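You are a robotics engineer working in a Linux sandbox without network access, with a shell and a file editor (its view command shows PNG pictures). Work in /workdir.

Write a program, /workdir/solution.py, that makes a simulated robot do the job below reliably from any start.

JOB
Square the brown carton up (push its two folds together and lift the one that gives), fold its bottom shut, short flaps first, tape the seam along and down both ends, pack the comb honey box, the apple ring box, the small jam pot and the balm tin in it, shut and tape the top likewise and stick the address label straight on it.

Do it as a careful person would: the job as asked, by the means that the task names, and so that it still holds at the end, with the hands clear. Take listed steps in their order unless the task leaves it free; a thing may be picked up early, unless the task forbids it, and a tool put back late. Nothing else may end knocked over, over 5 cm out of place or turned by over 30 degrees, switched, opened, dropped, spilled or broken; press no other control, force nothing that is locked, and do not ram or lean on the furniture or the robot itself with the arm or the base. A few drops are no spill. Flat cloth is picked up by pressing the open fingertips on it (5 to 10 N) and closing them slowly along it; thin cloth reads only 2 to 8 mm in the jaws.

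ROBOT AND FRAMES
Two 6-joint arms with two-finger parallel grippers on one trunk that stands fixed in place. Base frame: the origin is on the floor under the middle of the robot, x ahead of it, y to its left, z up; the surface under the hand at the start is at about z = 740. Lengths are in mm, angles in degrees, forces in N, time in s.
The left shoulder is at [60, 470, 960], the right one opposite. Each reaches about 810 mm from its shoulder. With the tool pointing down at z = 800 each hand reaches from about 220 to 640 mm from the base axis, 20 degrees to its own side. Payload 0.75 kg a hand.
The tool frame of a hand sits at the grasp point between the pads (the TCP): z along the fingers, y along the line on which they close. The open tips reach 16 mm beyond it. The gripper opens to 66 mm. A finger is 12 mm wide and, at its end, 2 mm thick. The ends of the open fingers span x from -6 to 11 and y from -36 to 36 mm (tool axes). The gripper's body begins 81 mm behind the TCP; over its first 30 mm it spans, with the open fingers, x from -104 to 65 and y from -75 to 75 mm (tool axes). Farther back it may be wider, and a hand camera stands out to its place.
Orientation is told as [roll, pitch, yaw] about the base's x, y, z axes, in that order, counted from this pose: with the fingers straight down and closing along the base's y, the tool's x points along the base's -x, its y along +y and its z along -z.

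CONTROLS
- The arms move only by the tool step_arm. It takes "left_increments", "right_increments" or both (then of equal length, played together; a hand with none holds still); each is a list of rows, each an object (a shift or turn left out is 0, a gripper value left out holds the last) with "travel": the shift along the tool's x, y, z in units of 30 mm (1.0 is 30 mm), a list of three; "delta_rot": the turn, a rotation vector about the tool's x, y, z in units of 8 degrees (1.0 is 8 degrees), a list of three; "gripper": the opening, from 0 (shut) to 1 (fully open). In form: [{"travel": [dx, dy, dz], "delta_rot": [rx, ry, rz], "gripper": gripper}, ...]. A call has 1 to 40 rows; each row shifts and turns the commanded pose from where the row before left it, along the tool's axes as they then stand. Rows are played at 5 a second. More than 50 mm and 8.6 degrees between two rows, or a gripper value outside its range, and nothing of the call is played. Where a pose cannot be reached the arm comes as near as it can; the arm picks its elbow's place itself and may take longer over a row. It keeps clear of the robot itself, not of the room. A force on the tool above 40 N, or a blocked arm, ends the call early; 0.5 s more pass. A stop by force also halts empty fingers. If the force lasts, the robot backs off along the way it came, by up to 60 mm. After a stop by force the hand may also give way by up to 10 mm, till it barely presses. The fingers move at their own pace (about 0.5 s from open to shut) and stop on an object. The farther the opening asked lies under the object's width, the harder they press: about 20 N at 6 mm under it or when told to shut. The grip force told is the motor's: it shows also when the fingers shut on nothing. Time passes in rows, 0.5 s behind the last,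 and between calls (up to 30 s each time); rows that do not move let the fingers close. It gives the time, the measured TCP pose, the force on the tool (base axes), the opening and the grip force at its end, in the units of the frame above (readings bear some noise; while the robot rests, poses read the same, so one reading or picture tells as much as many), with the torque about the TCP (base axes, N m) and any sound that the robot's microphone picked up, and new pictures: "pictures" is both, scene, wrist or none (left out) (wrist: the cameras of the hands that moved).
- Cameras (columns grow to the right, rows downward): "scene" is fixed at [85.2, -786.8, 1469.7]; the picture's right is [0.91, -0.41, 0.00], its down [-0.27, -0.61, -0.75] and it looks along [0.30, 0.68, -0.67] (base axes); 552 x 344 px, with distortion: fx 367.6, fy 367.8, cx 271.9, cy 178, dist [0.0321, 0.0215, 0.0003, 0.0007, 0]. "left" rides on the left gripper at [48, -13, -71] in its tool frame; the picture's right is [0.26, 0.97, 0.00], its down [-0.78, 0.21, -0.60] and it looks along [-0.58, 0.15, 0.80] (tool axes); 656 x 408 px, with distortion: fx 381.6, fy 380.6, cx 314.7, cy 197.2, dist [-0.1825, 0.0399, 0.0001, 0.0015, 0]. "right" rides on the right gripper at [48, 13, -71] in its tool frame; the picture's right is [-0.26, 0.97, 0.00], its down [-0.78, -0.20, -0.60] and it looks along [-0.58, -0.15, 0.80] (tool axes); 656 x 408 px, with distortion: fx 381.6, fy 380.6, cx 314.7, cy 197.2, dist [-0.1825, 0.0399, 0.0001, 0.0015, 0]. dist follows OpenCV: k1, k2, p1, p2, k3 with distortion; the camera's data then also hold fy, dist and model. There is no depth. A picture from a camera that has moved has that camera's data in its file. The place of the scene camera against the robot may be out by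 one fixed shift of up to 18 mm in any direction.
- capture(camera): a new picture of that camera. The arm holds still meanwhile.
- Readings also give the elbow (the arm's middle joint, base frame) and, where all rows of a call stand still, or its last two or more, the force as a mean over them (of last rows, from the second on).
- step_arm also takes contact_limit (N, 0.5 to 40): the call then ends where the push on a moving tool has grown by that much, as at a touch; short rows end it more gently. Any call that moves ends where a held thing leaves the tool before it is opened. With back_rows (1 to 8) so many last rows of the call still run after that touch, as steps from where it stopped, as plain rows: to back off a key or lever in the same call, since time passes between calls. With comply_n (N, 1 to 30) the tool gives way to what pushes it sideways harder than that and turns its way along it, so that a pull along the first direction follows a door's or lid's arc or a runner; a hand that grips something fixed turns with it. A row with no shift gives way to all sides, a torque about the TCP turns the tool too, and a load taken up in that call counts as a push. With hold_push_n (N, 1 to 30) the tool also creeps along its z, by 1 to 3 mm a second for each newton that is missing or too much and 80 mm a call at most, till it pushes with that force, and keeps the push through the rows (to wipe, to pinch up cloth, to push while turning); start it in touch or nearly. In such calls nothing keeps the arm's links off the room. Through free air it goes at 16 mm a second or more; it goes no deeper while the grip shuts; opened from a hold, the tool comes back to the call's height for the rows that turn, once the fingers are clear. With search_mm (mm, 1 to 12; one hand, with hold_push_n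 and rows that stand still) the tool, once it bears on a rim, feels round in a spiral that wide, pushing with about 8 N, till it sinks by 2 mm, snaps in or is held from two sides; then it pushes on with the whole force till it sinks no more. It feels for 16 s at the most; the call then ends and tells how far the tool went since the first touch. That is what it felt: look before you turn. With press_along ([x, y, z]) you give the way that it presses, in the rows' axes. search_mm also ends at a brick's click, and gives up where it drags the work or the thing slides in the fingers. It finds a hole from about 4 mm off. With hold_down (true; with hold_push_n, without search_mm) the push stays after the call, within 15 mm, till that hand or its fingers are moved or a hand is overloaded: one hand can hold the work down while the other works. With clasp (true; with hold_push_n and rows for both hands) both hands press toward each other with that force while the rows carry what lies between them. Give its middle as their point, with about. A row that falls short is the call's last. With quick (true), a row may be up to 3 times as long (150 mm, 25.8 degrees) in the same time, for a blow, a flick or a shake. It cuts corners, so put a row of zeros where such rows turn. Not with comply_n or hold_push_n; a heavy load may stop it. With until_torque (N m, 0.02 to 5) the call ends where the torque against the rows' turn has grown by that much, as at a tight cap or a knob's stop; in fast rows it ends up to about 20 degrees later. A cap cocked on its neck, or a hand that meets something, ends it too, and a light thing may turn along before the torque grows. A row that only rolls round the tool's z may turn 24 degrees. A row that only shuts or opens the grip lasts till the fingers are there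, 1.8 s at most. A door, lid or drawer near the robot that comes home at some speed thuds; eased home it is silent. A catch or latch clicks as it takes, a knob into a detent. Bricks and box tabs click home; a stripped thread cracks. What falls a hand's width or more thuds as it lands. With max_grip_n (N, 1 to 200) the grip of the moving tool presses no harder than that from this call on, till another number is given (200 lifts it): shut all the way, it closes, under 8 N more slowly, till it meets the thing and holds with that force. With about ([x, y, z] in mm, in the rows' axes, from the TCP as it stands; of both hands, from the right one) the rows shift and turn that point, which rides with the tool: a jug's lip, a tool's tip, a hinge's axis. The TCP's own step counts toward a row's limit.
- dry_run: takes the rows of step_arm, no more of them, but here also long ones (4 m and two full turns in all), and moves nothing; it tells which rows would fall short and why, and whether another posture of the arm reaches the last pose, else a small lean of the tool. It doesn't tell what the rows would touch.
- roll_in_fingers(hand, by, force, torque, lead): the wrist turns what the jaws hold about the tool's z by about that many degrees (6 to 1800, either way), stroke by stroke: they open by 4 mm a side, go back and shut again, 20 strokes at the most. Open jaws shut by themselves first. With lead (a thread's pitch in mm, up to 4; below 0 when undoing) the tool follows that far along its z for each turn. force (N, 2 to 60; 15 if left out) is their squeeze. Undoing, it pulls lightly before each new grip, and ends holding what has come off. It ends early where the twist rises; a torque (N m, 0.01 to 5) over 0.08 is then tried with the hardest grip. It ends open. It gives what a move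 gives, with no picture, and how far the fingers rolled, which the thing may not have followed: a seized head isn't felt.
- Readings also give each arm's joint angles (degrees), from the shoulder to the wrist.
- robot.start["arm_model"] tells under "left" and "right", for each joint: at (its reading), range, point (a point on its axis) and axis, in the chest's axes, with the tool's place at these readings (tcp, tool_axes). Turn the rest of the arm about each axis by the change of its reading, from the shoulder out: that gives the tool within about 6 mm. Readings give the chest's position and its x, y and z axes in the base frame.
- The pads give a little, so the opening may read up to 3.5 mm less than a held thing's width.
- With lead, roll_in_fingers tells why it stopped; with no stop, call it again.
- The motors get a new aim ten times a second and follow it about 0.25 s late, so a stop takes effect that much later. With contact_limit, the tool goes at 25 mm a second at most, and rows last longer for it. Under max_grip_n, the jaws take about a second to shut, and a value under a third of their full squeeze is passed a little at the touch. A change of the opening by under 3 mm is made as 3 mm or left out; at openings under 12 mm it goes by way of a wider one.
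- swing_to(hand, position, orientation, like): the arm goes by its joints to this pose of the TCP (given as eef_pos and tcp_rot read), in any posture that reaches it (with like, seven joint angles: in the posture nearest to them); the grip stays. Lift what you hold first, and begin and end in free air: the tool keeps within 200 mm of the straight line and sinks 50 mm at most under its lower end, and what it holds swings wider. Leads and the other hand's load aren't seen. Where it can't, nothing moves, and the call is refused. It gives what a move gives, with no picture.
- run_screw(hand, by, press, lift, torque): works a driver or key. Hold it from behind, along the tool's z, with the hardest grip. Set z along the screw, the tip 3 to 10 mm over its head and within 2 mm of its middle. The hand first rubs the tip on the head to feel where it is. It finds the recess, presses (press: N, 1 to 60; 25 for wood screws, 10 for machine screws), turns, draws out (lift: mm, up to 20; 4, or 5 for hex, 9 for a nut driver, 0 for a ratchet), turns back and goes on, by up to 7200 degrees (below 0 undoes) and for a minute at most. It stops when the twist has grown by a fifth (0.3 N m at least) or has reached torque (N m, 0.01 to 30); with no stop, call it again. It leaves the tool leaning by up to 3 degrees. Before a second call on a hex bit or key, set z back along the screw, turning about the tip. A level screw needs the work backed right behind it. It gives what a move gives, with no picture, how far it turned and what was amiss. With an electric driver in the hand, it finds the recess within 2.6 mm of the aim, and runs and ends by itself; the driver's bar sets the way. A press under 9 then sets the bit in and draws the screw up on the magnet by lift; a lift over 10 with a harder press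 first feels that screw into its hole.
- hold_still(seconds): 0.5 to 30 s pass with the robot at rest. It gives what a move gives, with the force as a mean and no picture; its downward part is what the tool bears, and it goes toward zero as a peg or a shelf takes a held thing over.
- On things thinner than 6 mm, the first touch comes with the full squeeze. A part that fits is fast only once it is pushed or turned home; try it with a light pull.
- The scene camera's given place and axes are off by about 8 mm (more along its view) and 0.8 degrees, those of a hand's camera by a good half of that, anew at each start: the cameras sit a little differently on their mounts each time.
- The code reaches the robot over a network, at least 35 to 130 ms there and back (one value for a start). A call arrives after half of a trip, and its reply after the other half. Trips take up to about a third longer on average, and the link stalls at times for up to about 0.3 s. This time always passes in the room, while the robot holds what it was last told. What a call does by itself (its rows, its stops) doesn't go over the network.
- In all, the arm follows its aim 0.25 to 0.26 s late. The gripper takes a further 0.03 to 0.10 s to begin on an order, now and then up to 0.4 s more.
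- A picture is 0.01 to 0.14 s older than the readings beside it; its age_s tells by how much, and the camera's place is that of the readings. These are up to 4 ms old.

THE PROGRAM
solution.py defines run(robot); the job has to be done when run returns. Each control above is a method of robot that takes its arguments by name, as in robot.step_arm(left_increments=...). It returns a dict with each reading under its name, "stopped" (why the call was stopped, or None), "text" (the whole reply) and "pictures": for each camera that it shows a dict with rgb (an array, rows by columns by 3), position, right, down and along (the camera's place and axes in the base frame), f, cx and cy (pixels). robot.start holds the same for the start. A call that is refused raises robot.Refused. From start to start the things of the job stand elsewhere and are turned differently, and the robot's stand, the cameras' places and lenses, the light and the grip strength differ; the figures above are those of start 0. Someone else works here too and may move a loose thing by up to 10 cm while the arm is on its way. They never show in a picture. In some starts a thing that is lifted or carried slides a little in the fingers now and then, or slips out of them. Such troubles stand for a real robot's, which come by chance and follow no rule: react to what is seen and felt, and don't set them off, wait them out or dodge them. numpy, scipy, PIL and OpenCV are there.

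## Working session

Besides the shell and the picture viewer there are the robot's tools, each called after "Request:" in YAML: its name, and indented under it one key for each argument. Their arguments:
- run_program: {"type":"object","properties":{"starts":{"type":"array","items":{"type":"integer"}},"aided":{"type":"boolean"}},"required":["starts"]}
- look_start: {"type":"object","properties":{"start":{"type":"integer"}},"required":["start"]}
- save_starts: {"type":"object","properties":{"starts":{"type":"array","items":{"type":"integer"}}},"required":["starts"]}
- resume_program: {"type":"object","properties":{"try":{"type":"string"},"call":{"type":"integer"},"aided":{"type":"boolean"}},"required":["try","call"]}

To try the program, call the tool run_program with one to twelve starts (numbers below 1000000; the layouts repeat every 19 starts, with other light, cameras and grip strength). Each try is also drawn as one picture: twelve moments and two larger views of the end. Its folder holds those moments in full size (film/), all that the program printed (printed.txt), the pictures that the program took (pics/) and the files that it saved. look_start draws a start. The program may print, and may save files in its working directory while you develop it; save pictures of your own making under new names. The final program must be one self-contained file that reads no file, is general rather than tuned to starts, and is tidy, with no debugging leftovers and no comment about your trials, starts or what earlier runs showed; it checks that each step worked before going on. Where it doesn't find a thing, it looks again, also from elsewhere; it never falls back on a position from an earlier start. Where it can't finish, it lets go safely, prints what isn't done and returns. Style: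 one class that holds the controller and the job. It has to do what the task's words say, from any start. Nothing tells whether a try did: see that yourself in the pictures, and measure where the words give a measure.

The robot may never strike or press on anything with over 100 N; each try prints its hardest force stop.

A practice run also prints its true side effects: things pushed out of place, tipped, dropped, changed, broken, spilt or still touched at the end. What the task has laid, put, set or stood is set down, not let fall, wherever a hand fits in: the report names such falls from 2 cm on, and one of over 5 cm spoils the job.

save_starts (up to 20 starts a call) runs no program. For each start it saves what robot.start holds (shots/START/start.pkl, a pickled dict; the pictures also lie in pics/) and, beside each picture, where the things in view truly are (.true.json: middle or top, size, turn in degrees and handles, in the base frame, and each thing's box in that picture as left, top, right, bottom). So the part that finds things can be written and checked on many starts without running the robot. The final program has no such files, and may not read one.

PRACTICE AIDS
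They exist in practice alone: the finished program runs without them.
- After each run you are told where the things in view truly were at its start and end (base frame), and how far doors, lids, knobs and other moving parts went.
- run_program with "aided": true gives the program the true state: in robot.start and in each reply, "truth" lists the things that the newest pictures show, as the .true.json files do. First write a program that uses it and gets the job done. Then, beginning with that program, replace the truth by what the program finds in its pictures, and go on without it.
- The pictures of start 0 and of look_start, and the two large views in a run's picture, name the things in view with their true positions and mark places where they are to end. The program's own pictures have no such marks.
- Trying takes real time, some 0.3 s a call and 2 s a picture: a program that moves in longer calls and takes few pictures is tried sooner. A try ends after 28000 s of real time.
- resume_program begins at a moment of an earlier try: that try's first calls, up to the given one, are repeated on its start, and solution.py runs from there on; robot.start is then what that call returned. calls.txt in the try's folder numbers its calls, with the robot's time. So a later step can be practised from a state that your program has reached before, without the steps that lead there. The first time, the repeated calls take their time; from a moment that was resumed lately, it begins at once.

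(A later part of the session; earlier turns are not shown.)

```bash
cd /workdir; cat src/a_head.py src/b_motion.py
```

```text
"""Square a carton up, tape its bottom, pack it, tape its top and label it.

Lengths are in mm and angles in degrees. Poses are true poses in the base frame: the errors of the joint
readings and of the camera mounts are measured on the flat carton first and taken out from then on.
"""
import copy
import itertools
import re
from types import SimpleNamespace

import cv2
import numpy as np
from scipy.spatial.transform import Rotation

HANDS = ('left', 'right')
X, Y, Z = np.eye(3)
TABLE, OPEN, STAND_EDGE = 740., 66., 172.
WORK_PLACE, WORK_YAW = (375., -203.), -69.
LYING_PLACES, LYING_YAW = ((405., -213.), (405., -240.), (380., -250.), (425., -240.)), -80.
LENGTH, WIDTH, FLAP, CARD = 240., 170., 85., 4.
SPRUNG, SHUT = (52, 88, 52, 88), (90, 90, 90, 90)
LEFT_SKEWS, RIGHT_SKEWS = (-12, -17, -7, -22, -27, 7, 12, 17, 22), (0, 6, -6, 12, -12, 18, -18)
OPENING_STYLES = ((0, 15, -15, 30, -30), (0, 20, -20, 35, -35)) * 2
JOINT_RANGE = np.array([[-175, 175], [-104, 70], [2, 178], [-175, 175], [-105, 126], [-175, 175]])
SURVEY = {
    'left': [(39, 21, 55, 11, 113, 28), (40, 10, 89, 18, 94, 23), (23, 47, 66, 79, 89, 50), (35, -7, 129, 95, 52, 33),
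             (71, 18, 94, -15, 22, 146), (69, 22, 78, -18, 66, -21), (48, 15, 94, 5, 30, -105), (29, 33, 78, 45, 59, -151),
             (43, 19, 68, 37, 85, 87), (23, 22, 63, 34, 79, 83), (9, 11, 77, 29, 82, 82), (16, -12, 104, 32, 88, 82)],
    'right': [(24, 7, 76, 13, 113, 12), (-5, 3, 92, -11, 105, -19), (-50, 8, 128, 55, 96, 49), (13, 24, 88, 33, 80, 124),
              (40, -3, 106, 2, 91, 9), (-2, 26, 86, 25, 103, -68), (27, 2, 111, 5, 55, -143), (-42, -12, 138, 32, 73, -136),
              (-46, -6, 97, 22, 108, 44), (-38, 22, 60, 26, 112, 44), (-10, 18, 66, 27, 113, 41), (16, 31, 39, 16, 107, 32)]}
REST = {'left': (45, -5, 90, 0, 80, 0), 'right': (20, -12, 92, 0, 85, 0)}
JOINT_WEIGHT = np.array([1, 1, .8, .4, .5, .25])
GRIPPER_BALLS = [(0, -54, -94, 25), (0, 54, -94, 25), (0, 0, -105, 34), (40, 0, -95, 28), (-80, 0, -106, 29),
                 (-42, 0, -118, 26), (0, 0, -150, 38), (0, 0, -200, 42)]
STAND = [((-300, 150), (-620, 620), (700, 805)), ((-160, -40), (-60, 60), (800, 1800)),
         ((15, 105), (425, 515), (800, 990)), ((15, 105), (-515, -425), (800, 990))]
TOOL_DOWN = np.diag([-1., 1., -1.])
TOOL_IN_WRIST = np.array([[0, 0, 1.], [0, 1, 0], [-1, 0, 0]])
GOODS = {'comb honey box': (85, 56, 30), 'apple ring box': (88, 52, 36), 'small jam pot': (48, 48, 39), 'balm tin': (54, 54, 26)}
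LABEL, LABEL_TOP = (114., 76.), 815.
COLOURS = {
    'pale': lambda tone: ramp(np.abs(tone.warm + .01), .11, .06) * ramp(np.abs(tone.green), .06, .03) * ramp(tone.light, 115, 155),
    'white': lambda tone: COLOURS['pale'](tone) * ramp(tone.light, 140, 180),
    'grey': lambda tone: ramp(np.abs(tone.warm + .04), .13, .08) * ramp(tone.light, 165, 130),
    'tinted': lambda tone: 1 - COLOURS['white'](tone),
    'yellow': lambda tone: ramp(tone.warm, .04, .12) * ramp(tone.green, .02, .045),
    'green': lambda tone: ramp(tone.green, .04, .09) * ramp(tone.warm, .2, .12),
    'blue': lambda tone: ramp(tone.warm, -.16, -.24),
    'red': lambda tone: ramp(tone.green, -.06, -.14),
    'orange': lambda tone: ramp(tone.warm, .3, .4) * ramp(tone.green, -.1, -.05),
    'table': lambda tone: ramp(tone.warm, -.04, -.09) * ramp(tone.warm, -.28, -.22) * ramp(np.abs(tone.green), .06, .03)}
NEAR_AREA, FAR_AREA = ((480, -200), (300, 680)), ((660, -200), (180, 400))
PATTERNS = {
    'comb honey box': ([(30, 'pale', (0, 0, 26, 17), None), (30, 'yellow', (0, 0, 42.5, 28), (0, 0, 27, 18)),
                        (30, 'table', (0, 0, 58, 44), (0, 0, 43, 29))], (0, 180), NEAR_AREA),
    'apple ring box': ([(36, 'pale', (0, 0, 29, 17), None), (36, 'green', (0, 0, 44, 26), (0, 0, 30, 18)),
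                        (36, 'table', (0, 0, 60, 42), (0, 0, 45, 27))], (0, 180), NEAR_AREA),
    'small jam pot': ([(39, 'pale', (0, 0, 19, 12), None), (39, 'yellow', (0, 0, 24, 24, 24), (0, 0, 19, 13)),
                       (39, 'table', (0, 0, 40, 40, 40), (0, 0, 25, 25, 25))], (0, 180), NEAR_AREA),
    'balm tin': ([(26, 'pale', (0, 0, 20, 13), None), (26, 'blue', (0, 0, 27, 27, 27), (0, 0, 21, 14)),
                  (26, 'table', (0, 0, 43, 43, 43), (0, 0, 28, 28, 28))], (0, 180), NEAR_AREA),
    'tape gun': ([(58, 'red', (37, 10, 37, 37, 37), None), (54, 'orange', (37, 10, 55, 55, 55), (37, 10, 39, 39, 39)),
                  (44, 'red', (-92, -17, 61, 13), None), (40, 'table', (-102, -17, 66, 30), (-92, -17, 62, 14))], (-180, 180), NEAR_AREA),
    'label feeder': ([(75, 'white', (0, 0, 57, 38), None), (75, 'grey', (26, 0, 52, 56), (0, 0, 58, 39)),
                      (75, 'tinted', (0, 0, 65, 46), (0, 0, 57, 38))], (-88, 90), NEAR_AREA),
    'leaflet': ([(12, 'white', (16, 0, 16, 205), None), (12, 'table', (-16, 0, 16, 205), None),
                 (12, 'table', (5, 0, 20, 245), (5, 0, 21, 213))], (-56, 60), FAR_AREA)}
ROLLER, PRESS_SWAY = np.array([141.5, -50.5, 0]), -8.
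GUN_BALLS = [(38, 33, 0, 38), (14, 12, 0, 38), (62, 12, 0, 38), (38, -18, 0, 38), (92, -22, 0, 35), (120, -38, 0, 32), (141, -50, 0, 28),
             (-70, -17, 0, 20), (-105, -17, 0, 20), (-140, -17, 0, 20)]
GUN_TAPE = [np.array([(x + radius * np.cos(angle), y + radius * np.sin(angle), z) for x, y, radius in discs
                      for angle in np.arange(16) * np.pi / 8 for z in (-24, 24)])
            for discs in ([(38, 10, 53.5)], [(86, 28, 1), (141.5, -50.5, 12.5)])]
GUN_GRIP = np.array([-51.5, -17, -5]), TOOL_DOWN @ Rotation.from_euler('y', -36, degrees=True).as_matrix()


def vec(*values):
    return np.array(values, float)


def unit(v):
    return np.asarray(v, float) / np.linalg.norm(v)


def cos(degrees):
    return np.cos(np.radians(degrees))


def sin(degrees):
    return np.sin(np.radians(degrees))


def turn(axis, degrees):
    """Rotation matrix about a unit axis."""
    return cv2.Rodrigues(np.asarray(axis, float) * np.radians(degrees))[0]


def turn_vector(rotation):
    return np.degrees(Rotation.from_matrix(rotation).as_rotvec())


def frame(z, x=None, y=None):
    """Axes with the given z and an x or y as near to the given one as can be."""
    z = unit(z)
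    y = unit(np.cross(z, np.cross(y, z) if x is None else x))
    return np.column_stack([np.cross(y, z), y, z])


def wrap(degrees, period=360.):
    return (degrees + period / 2) % period - period / 2


def shoulder(hand):
    return vec(60, 470 if hand == 'left' else -470, 960)


def elbow(hand, q):
    return shoulder(hand) + turn(Z, q[0] * (-1 if hand == 'left' else 1)) @ turn(Y, q[1]) @ vec(59.5, 0, 300)


def forward(hand, q):
    """Tool position and axes for six joint angles."""
    side = -1 if hand == 'left' else 1
    lower = turn(Z, side * q[0]) @ turn(Y, q[1] + q[2] - 90)
    wrist = lower @ turn(X, side * q[3]) @ turn(Y, q[4]) @ turn(X, side * q[5])
    return elbow(hand, q) + 300 * lower[:, 0] + 200 * wrist[:, 0], wrist @ TOOL_IN_WRIST


def inverse(hand, position, axes, like=None):
    """Joint angles for a tool pose, in the posture nearest to like; None beyond reach."""
    side = -1 if hand == 'left' else 1
    wrist = position - 200 * axes[:, 2] - shoulder(hand)
    out, span, upper = np.hypot(*wrist[:2]), np.linalg.norm(wrist), np.hypot(59.5, 300)
    if not 50 < span < upper + 299:
        return None
    heading = np.degrees(np.arctan2(wrist[1], wrist[0]))
    lean = np.arctan2(out, wrist[2]) - np.arccos((upper ** 2 + span ** 2 - 300 ** 2) / (2 * upper * span))
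    dip = np.degrees(np.arctan2(upper * np.cos(lean) - wrist[2], out - upper * np.sin(lean)))
    lift = np.degrees(lean - np.arctan2(59.5, 300))
    m = (turn(Z, heading) @ turn(Y, dip)).T @ axes @ TOOL_IN_WRIST.T
    roll, bend, spin = np.degrees([np.arctan2(m[1, 0], -m[2, 0]), np.arccos(np.clip(m[0, 0], -1, 1)),
                                   np.arctan2(m[0, 1], m[0, 2])])
    arm = side * heading, lift, dip + 90 - lift
    postures = [vec(*arm, side * roll, bend, side * spin),
                vec(*arm, wrap(side * roll + 180), -bend, wrap(side * spin + 180))]
    return postures[0] if like is None else min(postures, key=lambda q: np.abs(q - like).sum())


def joint_margin(q):
    return -np.inf if q is None else np.minimum(q - JOINT_RANGE[:, 0], JOINT_RANGE[:, 1] - q).min()


def ramp(value, none, full):
    """From 0 to 1 as the value goes from none to full."""
    return np.clip((value - none) / (full - none), 0, 1)


def beyond(points, x, y, half_length, half_width, rounding=0.):
    """How far points lie outside a flat box with round corners; below zero inside it."""
    over = np.abs(points - (x, y)) - (half_length - rounding, half_width - rounding)
    return np.linalg.norm(np.maximum(over, 0), axis=-1) + np.minimum(over.max(axis=-1), 0) - rounding


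def block(xs, ys, zs):
    """The corners of a box."""
    return np.array([(x, y, z) for x in xs for y in ys for z in zs], float)


def blend(first, second, share):
    """Axes that lie part of the way between two others."""
    return first @ turn(turn_vector(first.T @ second), share)


def pointing(heading, pitch, roll=0.):
    """Tool axes that point along a heading and dip by pitch; without roll the jaws lie level and the camera hangs below."""
    return turn(Z, heading) @ turn(Y, pitch) @ TOOL_IN_WRIST @ turn(Z, roll)


def ski(point, normal, heading, opening, overlap):
    """The pose that lays the fingers' flat side on a point, facing against normal, with the ends overlap past it."""
    along = turn(Z, heading) @ X
    axes = frame(along - Z * (along @ normal) / normal[2], x=-normal) @ turn(Y, 11.5)
    return tip(point, axes, opening, (8 + .2 * overlap, 0, 17 - overlap))


def tip(point, axes, opening=None, at=(3, 0, 17)):
    """The pose that puts a spot of the tool, by default the fingers' ends, at a point."""
    return point - axes @ vec(*at), axes, opening


class CartonJob:
    """The controller of both arms and the job that they do."""

    def __init__(self, robot):
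        self.robot = robot
        self.reading = dict(robot.start)
        self.offset = {hand: np.zeros(6) for hand in HANDS}
        self.mount_error = {name: np.zeros(6) for name in HANDS + ('scene',)}
        self.balance = {name: np.ones(3) for name in self.mount_error}
        self.stand = self.boxes([block(*part) for part in STAND])
        self.load = {hand: [] for hand in HANDS}
        self.sounds = []
        self.mount, self.things, self.places = {}, {}, {}
        self.carton = self.table = self.gun_home = self.label_grip = self.in_hand = self.style = self.rehearsal = None
        self.aim, self.goal, self.drift, self.trim = {}, {}, {}, {}
        for hand in HANDS:
            self.restart_aim(hand)
            position, axes = self.read_pose(hand)
            picture = robot.start['pictures'][hand]
            self.mount[hand] = axes.T @ (picture['position'] - position), axes.T @ self.picture_axes(picture)

    # ---------------------------------------------------------------- moving the arms

    def read_pose(self, hand):
        axes = Rotation.from_euler('xyz', self.reading[hand + '_tcp_rot'], degrees=True).as_matrix() @ TOOL_DOWN
        return vec(*self.reading[hand + '_eef_pos']), axes

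    def read_joints(self, hand):
        rounded = vec(*self.reading[hand + '_joint angles'])[[0, 1, 3, 4, 5, 6]]
        fine = inverse(hand, *self.read_pose(hand), rounded)
        return rounded if fine is None or np.abs(fine - rounded).max() > .2 else (fine + rounded) / 2

    def pose(self, hand):
        """Where the tool truly is."""
        return forward(hand, self.read_joints(hand) + self.offset[hand])

    def goal_pose(self, hand):
        return forward(hand, self.goal[hand] + self.offset[hand])

    def force(self, hand):
        return vec(*self.reading[hand + '_ft_force'])

    def opening(self, hand):
        return self.reading[hand + '_grip_width']

    def restart_aim(self, hand):
        """The robot's commanded pose is the measured one, as it is after a stop."""
        self.aim[hand] = self.read_pose(hand)
        self.goal[hand] = self.read_joints(hand)
        self.drift[hand] = np.zeros(6)
        self.trim[hand] = np.zeros(6)

    def anchor(self, hand):
        """Tell the arm to stay where it is."""
        self.restart_aim(hand)
        self.command(hand, *forward(hand, self.goal[hand] + self.lead(hand, self.goal[hand], 0)))

    def command(self, hand, position, axes):
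        """Give an arm its commanded pose as an absolute one, so that it is known again after a stop."""
        angles = Rotation.from_matrix(axes @ TOOL_DOWN).as_euler('xyz', degrees=True)
        try:
            self.reading.update(self.robot.swing_to(hand=hand, position=position.tolist(), orientation=angles.tolist(),
                                                    like=self.reading[hand + '_joint angles']))
            self.aim[hand] = position, axes
        except self.robot.Refused:
            self.restart_aim(hand)

    def lead(self, hand, q, drift):
        """How far the command has to be ahead of the joints to make up for their sag and friction."""
        position, axes = forward(hand, q)
        reach = np.hypot(*(position - 130 * axes[:, 2] - shoulder(hand))[:2])
        ahead = vec(.17, .2 + .0019 * reach, .42, .28, .26, .25) * drift - vec(0, .0026 * reach, .55, -.1, -.1, 0)
        if hand == 'right' and self.in_hand:
            weight = (30 * X - self.in_hand[0]) @ self.in_hand[1]
            heights = [(p + r @ weight)[2] for p, r in (forward(hand, q + nudge) for nudge in np.eye(6))]
            ahead += vec(0, .06, .05, .27, .2, .2) * (heights - (position + axes @ weight)[2])
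        return ahead

    def play(self, tracks, pictures='none', **options):
        """Play rows of (joint goal, opening) for one or both hands, leading sag and friction. True if not stopped."""
        if self.rehearsal:
            return self.rehearse_rows(tracks)
        aims = {hand: [] for hand in tracks}
        for hand, track in tracks.items():
            goal, drift, trim = self.goal[hand], self.drift[hand], self.trim[hand]
            for q, opening in track:
                drift = np.clip(drift + (q - goal) / .25, -1, 1)
                trim = trim * np.exp(-np.abs(q - goal).max() / 25)
                goal = q
                aims[hand].append((*forward(hand, q + trim + self.lead(hand, q, drift)), opening, (goal, drift, trim)))
        rows = []
        last = {hand: self.aim[hand] for hand in tracks}
        for step in zip(*aims.values()):
            step = dict(zip(aims, step))
            shift = {hand: step[hand][0] - last[hand][0] for hand in step}
            swing = {hand: turn_vector(last[hand][1].T @ step[hand][1]) for hand in step}
            parts = int(max(max(np.linalg.norm(shift[hand]) / 49, np.linalg.norm(swing[hand]) / 8.5) for hand in step)) + 1
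            for _ in range(parts):
                rows.append({})
                for hand, (_, _, opening, state) in step.items():
                    position, axes = last[hand]
                    row = {'travel': (axes.T @ shift[hand] / parts / 30).tolist(), 'delta_rot': (swing[hand] / parts / 8).tolist()}
                    if opening is not None:
                        row['gripper'] = float(opening / OPEN)
                    last[hand] = position + shift[hand] / parts, axes @ turn(swing[hand], 1 / parts)
                    rows[-1][hand] = row, last[hand], state
        while rows:
            increments = {hand + '_increments': [row[hand][0] for row in rows[:40]] for hand in tracks}
            reply = self.robot.step_arm(pictures='none' if rows[40:] else pictures, **increments, **options)
            self.reading.update(reply)
            self.sounds += re.findall('rip|snap', reply.get('heard') or '')
            slipped = re.search(r'row (\d+).*held thing', self.reading['stopped'] or '')
            if not slipped and (self.reading['stopped'] or 'out of reach' in self.reading['text']):
                for hand in HANDS if self.reading['stopped'] else tracks:
                    self.anchor(hand)
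                return False
            played = max(1, min(int(slipped[1]) if slipped else 40, len(rows)))
            for hand in tracks:
                _, self.aim[hand], (self.goal[hand], self.drift[hand], self.trim[hand]) = rows[played - 1][hand]
            for hand in HANDS if slipped else ():
                self.command(hand, *self.aim[hand])
            rows = rows[played:]
        return True

    def eased(self, hand, track, rest):
        """A track that slows down before its end and then rests."""
        before, (last, opening) = track[-2][0] if len(track) > 1 else self.goal[hand], track[-1]
        return track[:-1] + [(before + share * (last - before), opening) for share in (.6, .88)] + track[-1:] * (1 + rest)

    def move(self, left=None, right=None, speed=150., spin=36., rest=0, **options):
        """Move in straight lines through waypoints (position, axes[, opening]); both hands keep in step."""
        ways = {hand: way if isinstance(way, list) else [way] for hand, way in zip(HANDS, (left, right)) if way is not None}
        tracks = {hand: [] for hand in ways}
        here = {hand: self.goal_pose(hand) for hand in ways}
        for index in range(max(map(len, ways.values()))):
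            legs = {}
            for hand, way in ways.items():
                position, axes, opening = (*way[min(index, len(way) - 1)], None)[:3]
                position = here[hand][0] if position is None else position
                axes = here[hand][1] if axes is None else axes
                legs[hand] = position - here[hand][0], turn_vector(here[hand][1].T @ axes), opening
            count = int(5 * max(max(np.linalg.norm(shift) / speed, np.linalg.norm(swing) / spin)
                                for shift, swing, _ in legs.values()) - 1e-6) + 1
            for hand, (shift, swing, opening) in legs.items():
                position, axes = here[hand]
                for share in np.arange(1, count + 1) / count:
                    here[hand] = position + share * shift, axes @ turn(swing, share)
                    before = (tracks[hand][-1][0] if tracks[hand] else self.goal[hand]) + self.offset[hand]
                    q = inverse(hand, *here[hand], before)
                    if joint_margin(q) < 0 or np.abs(q - before).max() > 70:
                        raise RuntimeError(f'the {hand} arm cannot reach {here[hand][0].round()}')
                    tracks[hand].append((q - self.offset[hand], opening))
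        return self.play({hand: self.eased(hand, track, rest) for hand, track in tracks.items()}, **options)

    def move_both(self, pairs, **options):
        return self.move(*map(list, zip(*pairs)), **options)

    def shift(self, hand, by, opening=None, **options):
        return self.move(**{hand: (self.goal_pose(hand)[0] + by, None, opening)}, **options)

    def grip(self, hand, opening, **options):
        return self.play({hand: [(self.goal[hand], opening)] * 5}, **options)

    def move_joints(self, left=None, right=None, opening=None, rest=0, speed=220., **options):
        """Move by the joints through lists of true joint angles."""
        ways = {hand: np.atleast_2d(way) - self.offset[hand] for hand, way in zip(HANDS, (left, right)) if way is not None}
        tracks = {hand: [] for hand in ways}
        here = {hand: self.goal[hand] for hand in ways}
        for index in range(max(map(len, ways.values()))):
            legs = {hand: way[min(index, len(way) - 1)] - here[hand] for hand, way in ways.items()}
            count = 1
            for hand, leg in legs.items():
                poses = [forward(hand, here[hand] + leg * share) for share in np.linspace(0, 1, 11)]
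                for (p0, r0), (p1, r1) in zip(poses, poses[1:]):
                    count = max(count, int(50 * np.linalg.norm(p1 - p0) / speed) + 1,
                                int(50 * np.linalg.norm(turn_vector(r0.T @ r1)) / 40) + 1, int(np.abs(leg).max() / 14) + 1)
            for hand, leg in legs.items():
                tracks[hand] += [(here[hand] + leg * share, opening) for share in np.arange(1, count + 1) / count]
                here[hand] = here[hand] + leg
        return self.play({hand: self.eased(hand, track, rest) for hand, track in tracks.items()}, **options)

    def feel_down(self, *hands):
        """Lower the finger ends in small steps till they rest on something. Gives the height at which each hand feels it."""
        def height(hand):
            position, axes = self.goal_pose(hand) if self.rehearsal else self.pose(hand)
            return (position + block((-2, 8), vec(-1, 1) * (self.opening(hand) / 2 + 2), [17]) @ axes.T)[:, 2].min()

        if self.rehearsal:
            return [height(hand) - 9 for hand in hands]
        lags, free, going = dict.fromkeys(hands, 0.), {}, hands
        for _ in range(12):
            before = {hand: height(hand) for hand in going}
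            if going:
                self.move(**{hand: (self.goal_pose(hand)[0] - 2.5 * Z, None) for hand in going}, rest=1)
            lags = {hand: lags[hand] + 2.5 - (before[hand] - height(hand)) for hand in going}
            going = [hand for hand in going if (lags[hand] < 3 or before[hand] - height(hand) > 1.2)
                     and self.force(hand)[2] < free.setdefault(hand, self.force(hand)[2]) + 11]
        return [height(hand) for hand in hands]

    def settle(self, *hands, tolerance=1.5):
        """Trim the commands till the tools rest within tolerance of their goals."""
        for _ in range(3):
            off = [hand for hand in hands if np.linalg.norm(self.pose(hand)[0] - self.goal_pose(hand)[0]) > tolerance]
            if not off or self.rehearsal:
                return
            for hand in off:
                error = self.goal[hand] - self.read_joints(hand)
                error[np.abs(error) < vec(.08, .08, .1, .3, .3, .6)] = 0
                sliding = self.drift[hand] * np.sign(error) > .9
                self.trim[hand] = self.trim[hand] + .8 * error * sliding
                self.drift[hand] = np.where(error == 0, self.drift[hand], np.sign(error))
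            self.play({hand: [(self.goal[hand], None)] * 3 for hand in off})
```

```bash
cd /workdir; cat src/e_room.py src/e_survey.py
```

```text
    # ---------------------------------------------------------------- keeping clear of things

    def arm_balls(self, hand, q, opening):
        """Balls (x, y, z, radius) that cover an arm: its fingers (the first eight), the rest of it, and its load."""
        position, axes = forward(hand, q)
        balls = [(3, side * (opening / 2 + out), z, radius) for side in (-1, 1)
                 for out, z, radius in ((2, 11, 7), (5, -8, 12), (11, -32, 19), (12, -60, 22))]
        balls = np.array(balls + GRIPPER_BALLS + self.load[hand], float)
        balls[:, :3] = position + balls[:, :3] @ axes.T
        forearm = np.linspace(position - 200 * axes[:, 2], elbow(hand, q), 6)[1:]
        return np.vstack([balls[:16], np.column_stack([forearm, np.full(5, 40.)]), balls[16:]])

    @staticmethod
    def boxes(solids):
        """Middles, axes and half sizes of boxes that are given by their corners."""
        solids = np.array(solids).reshape(-1, 8, 3)
        edges = (solids[:, [4, 2, 1]] - solids[:, :1]).transpose(0, 2, 1)
        sizes = np.linalg.norm(edges, axis=1)
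        return solids.mean(axis=1), edges / sizes[:, None], sizes / 2

    @staticmethod
    def gap(balls, boxes):
        """The least distance between balls and boxes."""
        middles, axes, halves = boxes
        over = np.abs((balls[None, :, :3] - middles[:, None]) @ axes) - halves[:, None]
        return (np.linalg.norm(np.maximum(over, 0), axis=2) + np.minimum(over.max(axis=2), 0) - balls[:, 3]).min(initial=np.inf)

    def obstacles(self, *leave_out):
        return self.boxes([solid for name, solids in self.things.items() if name not in leave_out for solid in solids])

    def clearance(self, name):
        """How far a thing is from the others."""
        own, others = self.things[name], [solid for other, solids in self.things.items() if other != name for solid in solids]
        return min(self.gap(np.pad(np.vstack(a), ((0, 0), (0, 1))), self.boxes(b)) for a, b in ((own, others), (others, own)))

    def room(self, q, balls, obstacles, other=None):
        """The least room, in mm or degrees, to the joints' ends, the robot's stand, the table, things and the other arm."""
        least = min(joint_margin(q) - 3, q[2] - 22, q[4] - 10, self.gap(balls, self.stand) - 38, self.gap(balls, obstacles),
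                    (balls[8:21, 2] - balls[8:21, 3]).min() - TABLE - 5)
        if other is not None:
            apart = np.linalg.norm(balls[:, None, :3] - other[None, :, :3], axis=2) - balls[:, 3:] - other[:, 3]
            least = min(least, apart[:21, :21].min() - 20, apart.min() - 10)
        return least

    def leeway(self, left=None, right=None, touch=()):
        """The least room along poses (position, axes[, opening]). The fingers and their load may touch the named things."""
        ways = {hand: way if isinstance(way, list) else [way] for hand, way in zip(HANDS, (left, right)) if way is not None}
        others, touched = self.obstacles(*touch), self.obstacles(*(set(self.things) - set(touch)))
        least, before = np.inf, {}
        for index in range(max(map(len, ways.values()))):
            other = None
            for hand, way in ways.items():
                position, axes, opening = (*way[min(index, len(way) - 1)], None)[:3]
                q = inverse(hand, position, axes)
                if q is None or np.abs(q - before.get(hand, q)).max() > 100:
                    return -1000. + index
                balls = self.arm_balls(hand, q, self.opening(hand) if opening is None else opening)
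                least = min(least, self.room(q, balls, others, other), self.gap(balls[8:21], touched))
                before[hand], other = q, balls
        return least

    def rehearse_rows(self, tracks):
        """Follow rows in thought alone, and note the least room that each arm has on them."""
        obstacles, least = self.obstacles(*self.rehearsal.touch), dict.fromkeys(tracks, np.inf)
        for step in list(zip(*tracks.values()))[::-2][::-1]:
            for hand, (q, opening) in zip(tracks, step):
                self.goal[hand] = q
                self.reading[hand + '_grip_width'] = self.opening(hand) if opening is None else opening
            joints = {hand: self.goal[hand] + self.offset[hand] for hand in HANDS}
            balls = {hand: self.arm_balls(hand, joints[hand], self.opening(hand)) for hand in HANDS}
            for hand in tracks:
                least[hand] = min(least[hand], self.room(joints[hand], balls[hand], obstacles, balls[HANDS[hand == 'left']]))
        self.rehearsal.rooms += least.values()
        return True

    def rehearse(self, action, style, touch):
        """Go through an action on a copy of the job that moves nothing. Gives how cramped it is and its least room."""
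        twin = copy.copy(self)
        twin.goal, twin.things, twin.places, twin.load, twin.reading = map(dict, (self.goal, self.things, self.places, self.load, self.reading))
        twin.rehearsal = SimpleNamespace(touch=touch, rooms=[])
        try:
            getattr(twin, action.__name__)(*style)
        except RuntimeError:
            return 1e9 - len(twin.rehearsal.rooms), -np.inf
        return np.exp(-np.maximum(twin.rehearsal.rooms, -40) / 3).sum(), min(twin.rehearsal.rooms)

    def best_style(self, action, *choices, touch=('carton',)):
        """The values that leave an action the most room, one from each list of choices; earlier ones are preferred."""
        known = {}

        def cost(picks):
            if picks not in known:
                known[picks] = self.rehearse(action, [row[pick] for row, pick in zip(choices, picks)], touch)
            return known[picks][0] + .02 * sum(picks)

        picks = (0,) * len(choices)
        for index in list(range(len(choices))) * 3:
            picks = min((picks[:index] + (pick,) + picks[index + 1:] for pick in range(len(choices[index]))), key=cost)
        return known[picks][1], [row[pick] for row, pick in zip(choices, picks)]

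    def perform(self, action, *choices, **options):
        """Do an action in the style that leaves it the most room."""
        room, style = self.best_style(action, *choices, **options)
        if room < -8:
            raise RuntimeError('there is no room to ' + action.__name__.replace('_', ' '))
        return action(*style)

    def travel(self, hand, position, axes, opening=None, **options):
        """Take an arm through free air to a pose, by the shortest of many ways that keeps clear of everything."""
        start, goal = self.goal[hand] + self.offset[hand], inverse(hand, position, axes)
        if joint_margin(goal) < 0:
            raise RuntimeError(f'the {hand} arm cannot reach {position.round()}')
        if self.rehearsal:
            return self.play({hand: [(goal - self.offset[hand], opening)]})
        width = max(self.opening(hand), opening or 0)
        partner = HANDS[hand == 'left']
        other = self.arm_balls(partner, self.goal[partner] + self.offset[partner], self.opening(partner))
        obstacles, legs = self.obstacles(), {}

        def room(q):
            balls = self.arm_balls(hand, q, width)
            return min(self.room(q, balls, obstacles, other), (balls[:, 2] - balls[:, 3]).min() - TABLE)

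        def leg(a, b):
            key = a.tobytes(), b.tobytes()
            if key not in legs:
                steps = np.linspace(a, b, int(np.abs((b - a) * JOINT_WEIGHT).max() / 2.5) + 3)
                legs[key] = min(room(q) - min(12, ends + 1.5 * min(np.abs(q - start).max(), np.abs(q - goal).max())) for q in steps)
            return legs[key]

        def detours(q):
            place, turned = forward(hand, q)
            home = unit((shoulder(hand) - place) * (1, 1, 0))
            shifts = [Z * 50, Z * 120, Z * 190, -60 * turned[:, 2], Z * 90 - 70 * turned[:, 2], Z * 70 + home * 90, Z * 150 + home * 130]
            return [[]] + [[q] for q in (inverse(hand, place + shift, turned) for shift in shifts) if joint_margin(q) > 3]

        ends = min(room(start), room(goal)) - 2
        ways = [[start, *first, *middle, *last, goal] for first in detours(start) for last in detours(goal)
                for middle in ([], [vec(*REST[hand])], [np.r_[REST[hand][:3], (start + goal)[3:] / 2]])]
        ways.sort(key=lambda way: np.abs(np.diff(way, axis=0) * JOINT_WEIGHT).sum() + 5 * len(way))
        for shortfall in (0, -6):
            for way in ways:
                if all(leg(a, b) >= shortfall for a, b in zip(way, way[1:])):
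                    return self.move_joints(**{hand: way[1:]}, opening=opening, speed=130 if self.load[hand] else 220, **options)
        raise RuntimeError(f'the {hand} arm finds no free way to {position.round()}')

    def drag(self, name, spot, shift, spin=0, tilts=(0, 9, -9)):
        """Slide a thing over the table with the finger ends pressed on a spot of its top. False if no hand has room to."""
        def way(swing, tilt):
            return [tip(spot + share * shift + up * Z, turn(Z, swing + share * spin) @ frame(-Z, x=X) @ turn(Y, tilt), 30 if spin else 16)
                    for share, up in ((0, 70), (0, 25), (0, 9), (0, -3), (1, -3), (1, 70))]

        own = self.things.pop(name)
        room, hand, poses = max(((min(15, self.leeway(**{hand: way(swing, tilt)})) - abs(tilt) / 3, hand, way(swing, tilt))
                                 for hand in HANDS[::-1] for swing in range(0, 360, 20) for tilt in tilts), key=lambda option: option[0])
        self.things[name] = own
        if room > 0:
            self.park(HANDS[hand == 'left'])
            self.travel(hand, *poses[0])
            self.move(**{hand: poses[1]}, rest=1)
            self.settle(hand)
            self.move(**{hand: poses[2]}, speed=30, rest=1)
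            higher = (self.feel_down(hand)[0] - spot[2]) * Z
            self.move(**{hand: [(position + higher, axes) for position, axes, _ in poses[3:5]]}, speed=35, spin=10, rest=1)
            self.move(**{hand: poses[5]})
        return room > 0

    def park(self, *hands):
        for hand in hands:
            if np.abs(self.goal[hand] + self.offset[hand] - REST[hand]).max() > 3:
                self.travel(hand, *forward(hand, REST[hand]))

    # ---------------------------------------------------------------- finding things

    def survey(self):
        """Look at the table from many sides. Gives the shots."""
        shots = []
        for index, (left, right) in enumerate(zip(SURVEY['left'], SURVEY['right'])):
            scene = index in (1, 7)
            self.move_joints(left, right, opening=OPEN, rest=2, pictures='both' if scene else 'wrist')
            shots += [self.shot(name) for name in HANDS + ('scene',) * scene]
        return shots

    def surface(self, shots, colour, xs, ys, z):
        """A level grid's share of a colour, blended from the shots that face it best; nan where none sees it."""
        spots = np.stack(np.meshgrid(xs, ys, [z], indexing='ij'), axis=-1)[:, :, 0]
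        total, weights = np.zeros((2, len(xs), len(ys)), np.float32)
        for shot in shots:
            pixels, height = self.project(shot, spots), max(shot.eye[2] - z, 1)
            weight = self.sample(shot.seen, pixels) * (height ** 2 / ((spots - shot.eye) ** 2).sum(axis=2)) ** 3 * (300 / height) ** 2
            if weight.any():
                total += weight * COLOURS[colour](self.tones(shot, pixels))
                weights += weight
        return np.where(weights > 1e-3, total / np.maximum(weights, 1e-3), np.nan)

    def match(self, shots, zones, middle, reach, yaws, step):
        """Where a pattern fits best, seen from above: a score from 0 to 1, and x, y and yaw.

        Each zone of the pattern has a height, a colour, a box that it fills and a box that it leaves out.
        """
        half = int(max(np.hypot(*(np.abs(zone[2][:2]) + zone[2][2:4])) for zone in zones) / step) + 1
        xs, ys = (centre + step * np.arange(-int(far / step) - half, int(far / step) + half + 1) for centre, far in zip(middle, reach))
        views = [np.nan_to_num(self.surface(shots, colour, xs, ys, TABLE + height), nan=.25) for height, colour, _, _ in zones]
        cells = np.stack(np.meshgrid(*[np.arange(-half, half + 1.) * step] * 2, indexing='ij'), axis=-1)
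        best = -1., None
        for yaw in yaws:
            local, score = cells @ turn(Z, yaw)[:2, :2], 1.
            for view, (_, _, fills, spares) in zip(views, zones):
                mask = ramp(beyond(local, *fills), step / 2, -step / 2) * (ramp(beyond(local, *spares), -step / 2, step / 2) if spares else 1)
                score = score * np.maximum(cv2.matchTemplate(view, (mask / mask.sum()).astype(np.float32), cv2.TM_CCORR), .01)
            i, j = np.unravel_index(score.argmax(), score.shape)
            if score[i, j] > best[0]:
                best = float(score[i, j]), vec(xs[half + i], ys[half + j], yaw)
        return best[0] ** (1 / len(zones)), best[1]

    def sight(self, name, shots, near=None):
        """How surely a thing is seen, from 0 to 1, and its place (x, y, yaw): anywhere in its area or near a known place."""
        zones, yaws, area = PATTERNS[name]
        _, place = self.match(shots, zones, *(area if near is None else (near[:2], (125, 125))), range(*yaws, 8), 3.)
        return self.match(shots, zones, place[:2], (9, 9), place[2] + np.arange(-7, 7.1), 1.)

    def find(self, name, shots, near=None):
        """The place of a thing; None if it isn't seen."""
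        score, place = self.sight(name, shots, near)
        return place if score > .5 else None

    def find_table(self, shots):
        """The outline of the table's top."""
        share = self.surface(shots, 'table', np.arange(100, 1000, 5.), np.arange(-1000, 600, 5.), TABLE)
        patches = cv2.morphologyEx((np.nan_to_num(share) > .5).astype(np.uint8), cv2.MORPH_OPEN, np.ones((7, 7)))
        return cv2.convexHull((np.argwhere(patches) * 5 + (100, -1000)).astype(np.float32))

    def on_table(self, place):
        """How far a place is from the table's edge; below zero beyond it."""
        return cv2.pointPolygonTest(self.table, (float(place[0]), float(place[1])), True)

    @staticmethod
    def solids(name, place):
        """The boxes that a thing fills at a place."""
        if name in GOODS:
            length, width, height = GOODS[name]
            parts = [block((-length / 2, length / 2), (-width / 2, width / 2), (0, height))]
        elif name == 'tape gun':
            parts = [block((-17, 93), (-48, 63), (0, 60)), block((93, 154), (-63, 5), (0, 58)), block((-154, -17), (-30, -4), (0, 49))]
        elif name == 'label feeder':
            parts = [block((-33, 86), (-61, 61), (0, 76))]
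        else:
            parts = [vec(107, 0, 132) + block((-20, 0), (-215, 215), (-160, 165)) @ turn(Y, 33).T]
        return [vec(*place[:2], TABLE) + part @ turn(Z, place[2]).T for part in parts]

    def note(self, name, place):
        self.places[name] = vec(*place)
        self.things[name] = self.solids(name, place)

    def view(self, hand, target, heading, elevation, distance):
        """Take a hand's camera to where it sees a target from about this side and height. Gives its shots: one, or none."""
        here, partner, options = self.goal[hand] + self.offset[hand], HANDS[hand == 'left'], []
        other, obstacles = self.arm_balls(partner, self.goal[partner] + self.offset[partner], self.opening(partner)), self.obstacles()
        for swing, rise, far, roll in itertools.product((0, 25, -25, 50, -50), (0, 12, -12, 25), (1, .8, 1.2), range(0, 360, 30)):
            looking = turn(Z, heading + swing) @ turn(Y, -elevation - rise) @ frame(-X, x=Y)
            axes = looking @ turn(Z, roll) @ turn(X, -8) @ self.mount[hand][1].T
            q = inverse(hand, target - looking[:, 2] * distance * far - axes @ self.mount[hand][0], axes)
            if joint_margin(q) > 10:
                options.append((abs(swing) + 1.5 * abs(rise) + 90 * abs(far - 1) + .2 * np.abs((q - here) * JOINT_WEIGHT).sum(), tuple(q)))
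        roomy = (q for _, q in sorted(options) if self.room(vec(*q), self.arm_balls(hand, q, OPEN), obstacles, other) > 18)
        for q in itertools.islice(roomy, 4):
            try:
                self.travel(hand, *forward(hand, q), None if self.load[hand] else OPEN, rest=2, pictures='wrist')
                return [self.shot(hand)]
            except RuntimeError:
                continue
        return []

    def view_from_above(self, spot, heading=180):
        """A steep look at a spot on the table, with the free hand on its side."""
        hand = min(HANDS, key=lambda hand: np.linalg.norm(shoulder(hand)[:2] - spot[:2]) + 2000 * bool(self.load[hand]))
        return self.view(hand, vec(*spot[:2], TABLE + 40), heading, 68, 320)

    def search(self, name, shots=()):
        """Find and note a thing: in the given shots, else in new ones of its last place, else all over the table."""
        last, shots = self.places.get(name), list(shots)
        place = self.find(name, shots, last) if shots else None
        for heading in () if last is None else (180, 90, -90):
            if place is None:
                shots += self.view_from_above(last, heading)
                place = self.find(name, shots[-1:], last) if heading == 180 else self.find(name, shots, last)
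        for spot in itertools.product((350, 560), (300, 50, -200, -450, -700)):
            if place is None:
                place = self.find(name, self.view_from_above(spot) + self.look('scene'))
        if place is None:
            raise RuntimeError(f'the {name} is nowhere to be seen')
        self.renote(name, place)

    def renote(self, name, place):
        """Note a new sighting; a good that looks alike from several sides keeps the turn that is nearest to its last."""
        if name in GOODS and name in self.places:
            last = self.places[name][2]
            place[2] = last + (wrap(place[2] - last, 180) if GOODS[name][0] > GOODS[name][1] else 0)
        self.note(name, place)

    def still_there(self, name, hand):
        """Look at a thing just before taking it. False if it isn't where the hand was going."""
        last, shots = self.places[name], self.look(hand, *['scene'] * (name == 'label feeder'))
        score, place = self.sight(name, shots, last)
        if score <= .6:
            score, place = self.match(shots, PATTERNS[name][0], last[:2], (30, 30), last[2:], 2.)
        if score < .3 or np.linalg.norm(place[:2] - last[:2]) > (10 if score > .6 else 14):
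            self.shift(hand, 60 * Z)
            self.search(name)
            return False
        if score > .6:
            self.renote(name, place)
        return abs(wrap(self.places[name][2] - last[2])) < 8

    # ---------------------------------------------------------------- keeping track of the carton

    @staticmethod
    def shape(middle, axes, square, flaps):
        return SimpleNamespace(middle=middle, axes=axes, square=square, flaps=np.array(flaps, float))

    def lying(self, x, y, yaw, square):
        """The open carton lying on its front wall, whose middle is at x and y."""
        middle = vec(x, y, TABLE + 3.5) + turn(Z, yaw) @ vec(cos(square), 0, sin(square)) * WIDTH / 2
        return self.shape(middle, turn(Z, yaw), square, np.zeros((2, 4)))

    def changed(self, **changes):
        return self.shape(**{**vars(self.carton), **changes})

    def with_flaps(self, front, right, back, left):
        return self.changed(flaps=[(front, right, back, left), self.carton.flaps[1]])

    def note_carton(self, carton):
        self.carton = carton
        self.things['carton'] = self.carton_solids(**vars(carton))

    def carton_yaw(self):
        return np.degrees(np.arctan2(self.carton.axes[1, 0], self.carton.axes[0, 0]))

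    def rough_shift(self, shots, carton):
        """The shift and turn of a carton that put the most of it on card and the least on the bare table."""
        middle, spots = carton.middle, np.array(self.carton_solids(**vars(carton)))
        spots = np.vstack([.9 * spots + .1 * spots.mean(axis=1, keepdims=True), (spots + spots[:, [2, 3, 6, 7, 0, 1, 4, 5]]) / 2]).reshape(-1, 3)
        shifts = np.array(list(itertools.product(range(-120, 121, 12), range(-120, 121, 12), [0])))
        votes = [cv2.GaussianBlur(((card - 1.5 * table) * shot.seen).astype(np.float32), (0, 0), 3)
                 for shot in shots for card, table, _ in [self.card_on_table(shot)]]
        best = -np.inf, None
        for spin in range(-30, 31, 6):
            points = middle + (spots - middle) @ turn(Z, spin).T + shifts[:, None]
            score = sum(self.sample(vote, self.project(shot, points)).mean(axis=1) for shot, vote in zip(shots, votes))
            score = score - np.linalg.norm(shifts, axis=1) / 900 - abs(spin) / 300
            best = max(best, (score.max(), (*shifts[score.argmax(), :2], spin)), key=lambda option: option[0])
        return vec(*best[1])

    def fit_carton(self, shots, guess):
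        """Fit a guess of the carton to the shots: how many spots of its outline agree, how many are in view, and the carton."""
        def shape(numbers):
            height = TABLE + 3.5 + WIDTH / 2 * sin(numbers[3]) if guess.axes[2, 2] > .5 else guess.middle[2]
            return self.shape(vec(*numbers[:2], height), turn(Z, numbers[2]) @ guess.axes, numbers[3], numbers[4:].reshape(2, 4))

        shut = guess.flaps > 85
        start = np.r_[guess.middle[:2], 0, guess.square, guess.flaps.ravel()]
        spread = np.r_[30, 30, 10, .5 if shut.any() or guess.square < 5 else 12, np.where(shut, .5, [[14], [5]]).ravel()]
        numbers, agree, in_view = max((self.fit(shots, lambda numbers: self.carton_solids(**vars(shape(numbers))), start + np.pad(shift, (0, 9)),
                                                spread, self.card_on_anything, (28, 18, 10, 5, 3))
                                       for shift in (np.zeros(3), self.rough_shift(shots, guess))), key=lambda result: result[1])
        return agree, in_view, shape(np.r_[numbers[:4], np.where(shut.ravel(), 90, np.minimum(numbers[4:], 84))])

    def recognise(self, shots, enough, or_else=()):
        """Note how the shots show the carton: about as expected, or else. False if too little of its outline fits."""
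        agree, in_view, carton = max((self.fit_carton(shots, guess) for guess in (self.carton, *or_else)), key=lambda fit: fit[0])
        if agree > enough * max(in_view, 100):
            self.note_carton(carton)
        return self.carton is carton

    def locate(self, *hands, or_else=()):
        """Look at the carton with all cameras, those of these hands taken to a good view, and note how it is. Gives the shots."""
        shots = []
        for elevation, enough in ((52, .5), (72, .36)):
            for hand in hands:
                shots += self.view(hand, self.carton.middle + 20 * Z, 105 if hand == 'left' else -105, elevation, 430)
            shots += self.look('scene', *(hand for hand in HANDS if hand not in hands))
            if self.recognise(shots, enough, or_else):
                return shots
        raise RuntimeError('the carton is not as it should be')

    def carton_moved(self):
        """Look at the carton just before touching it. True if it isn't where the hands were going."""
        old = self.carton
        agree, in_view, new = self.fit_carton(self.look('scene', *HANDS), old)
        if agree > .4 * in_view and np.abs(np.array(self.carton_solids(**vars(new))) - self.things['carton'])[::3].max() < 8:
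            return False
        self.locate(*HANDS)
        return True
```

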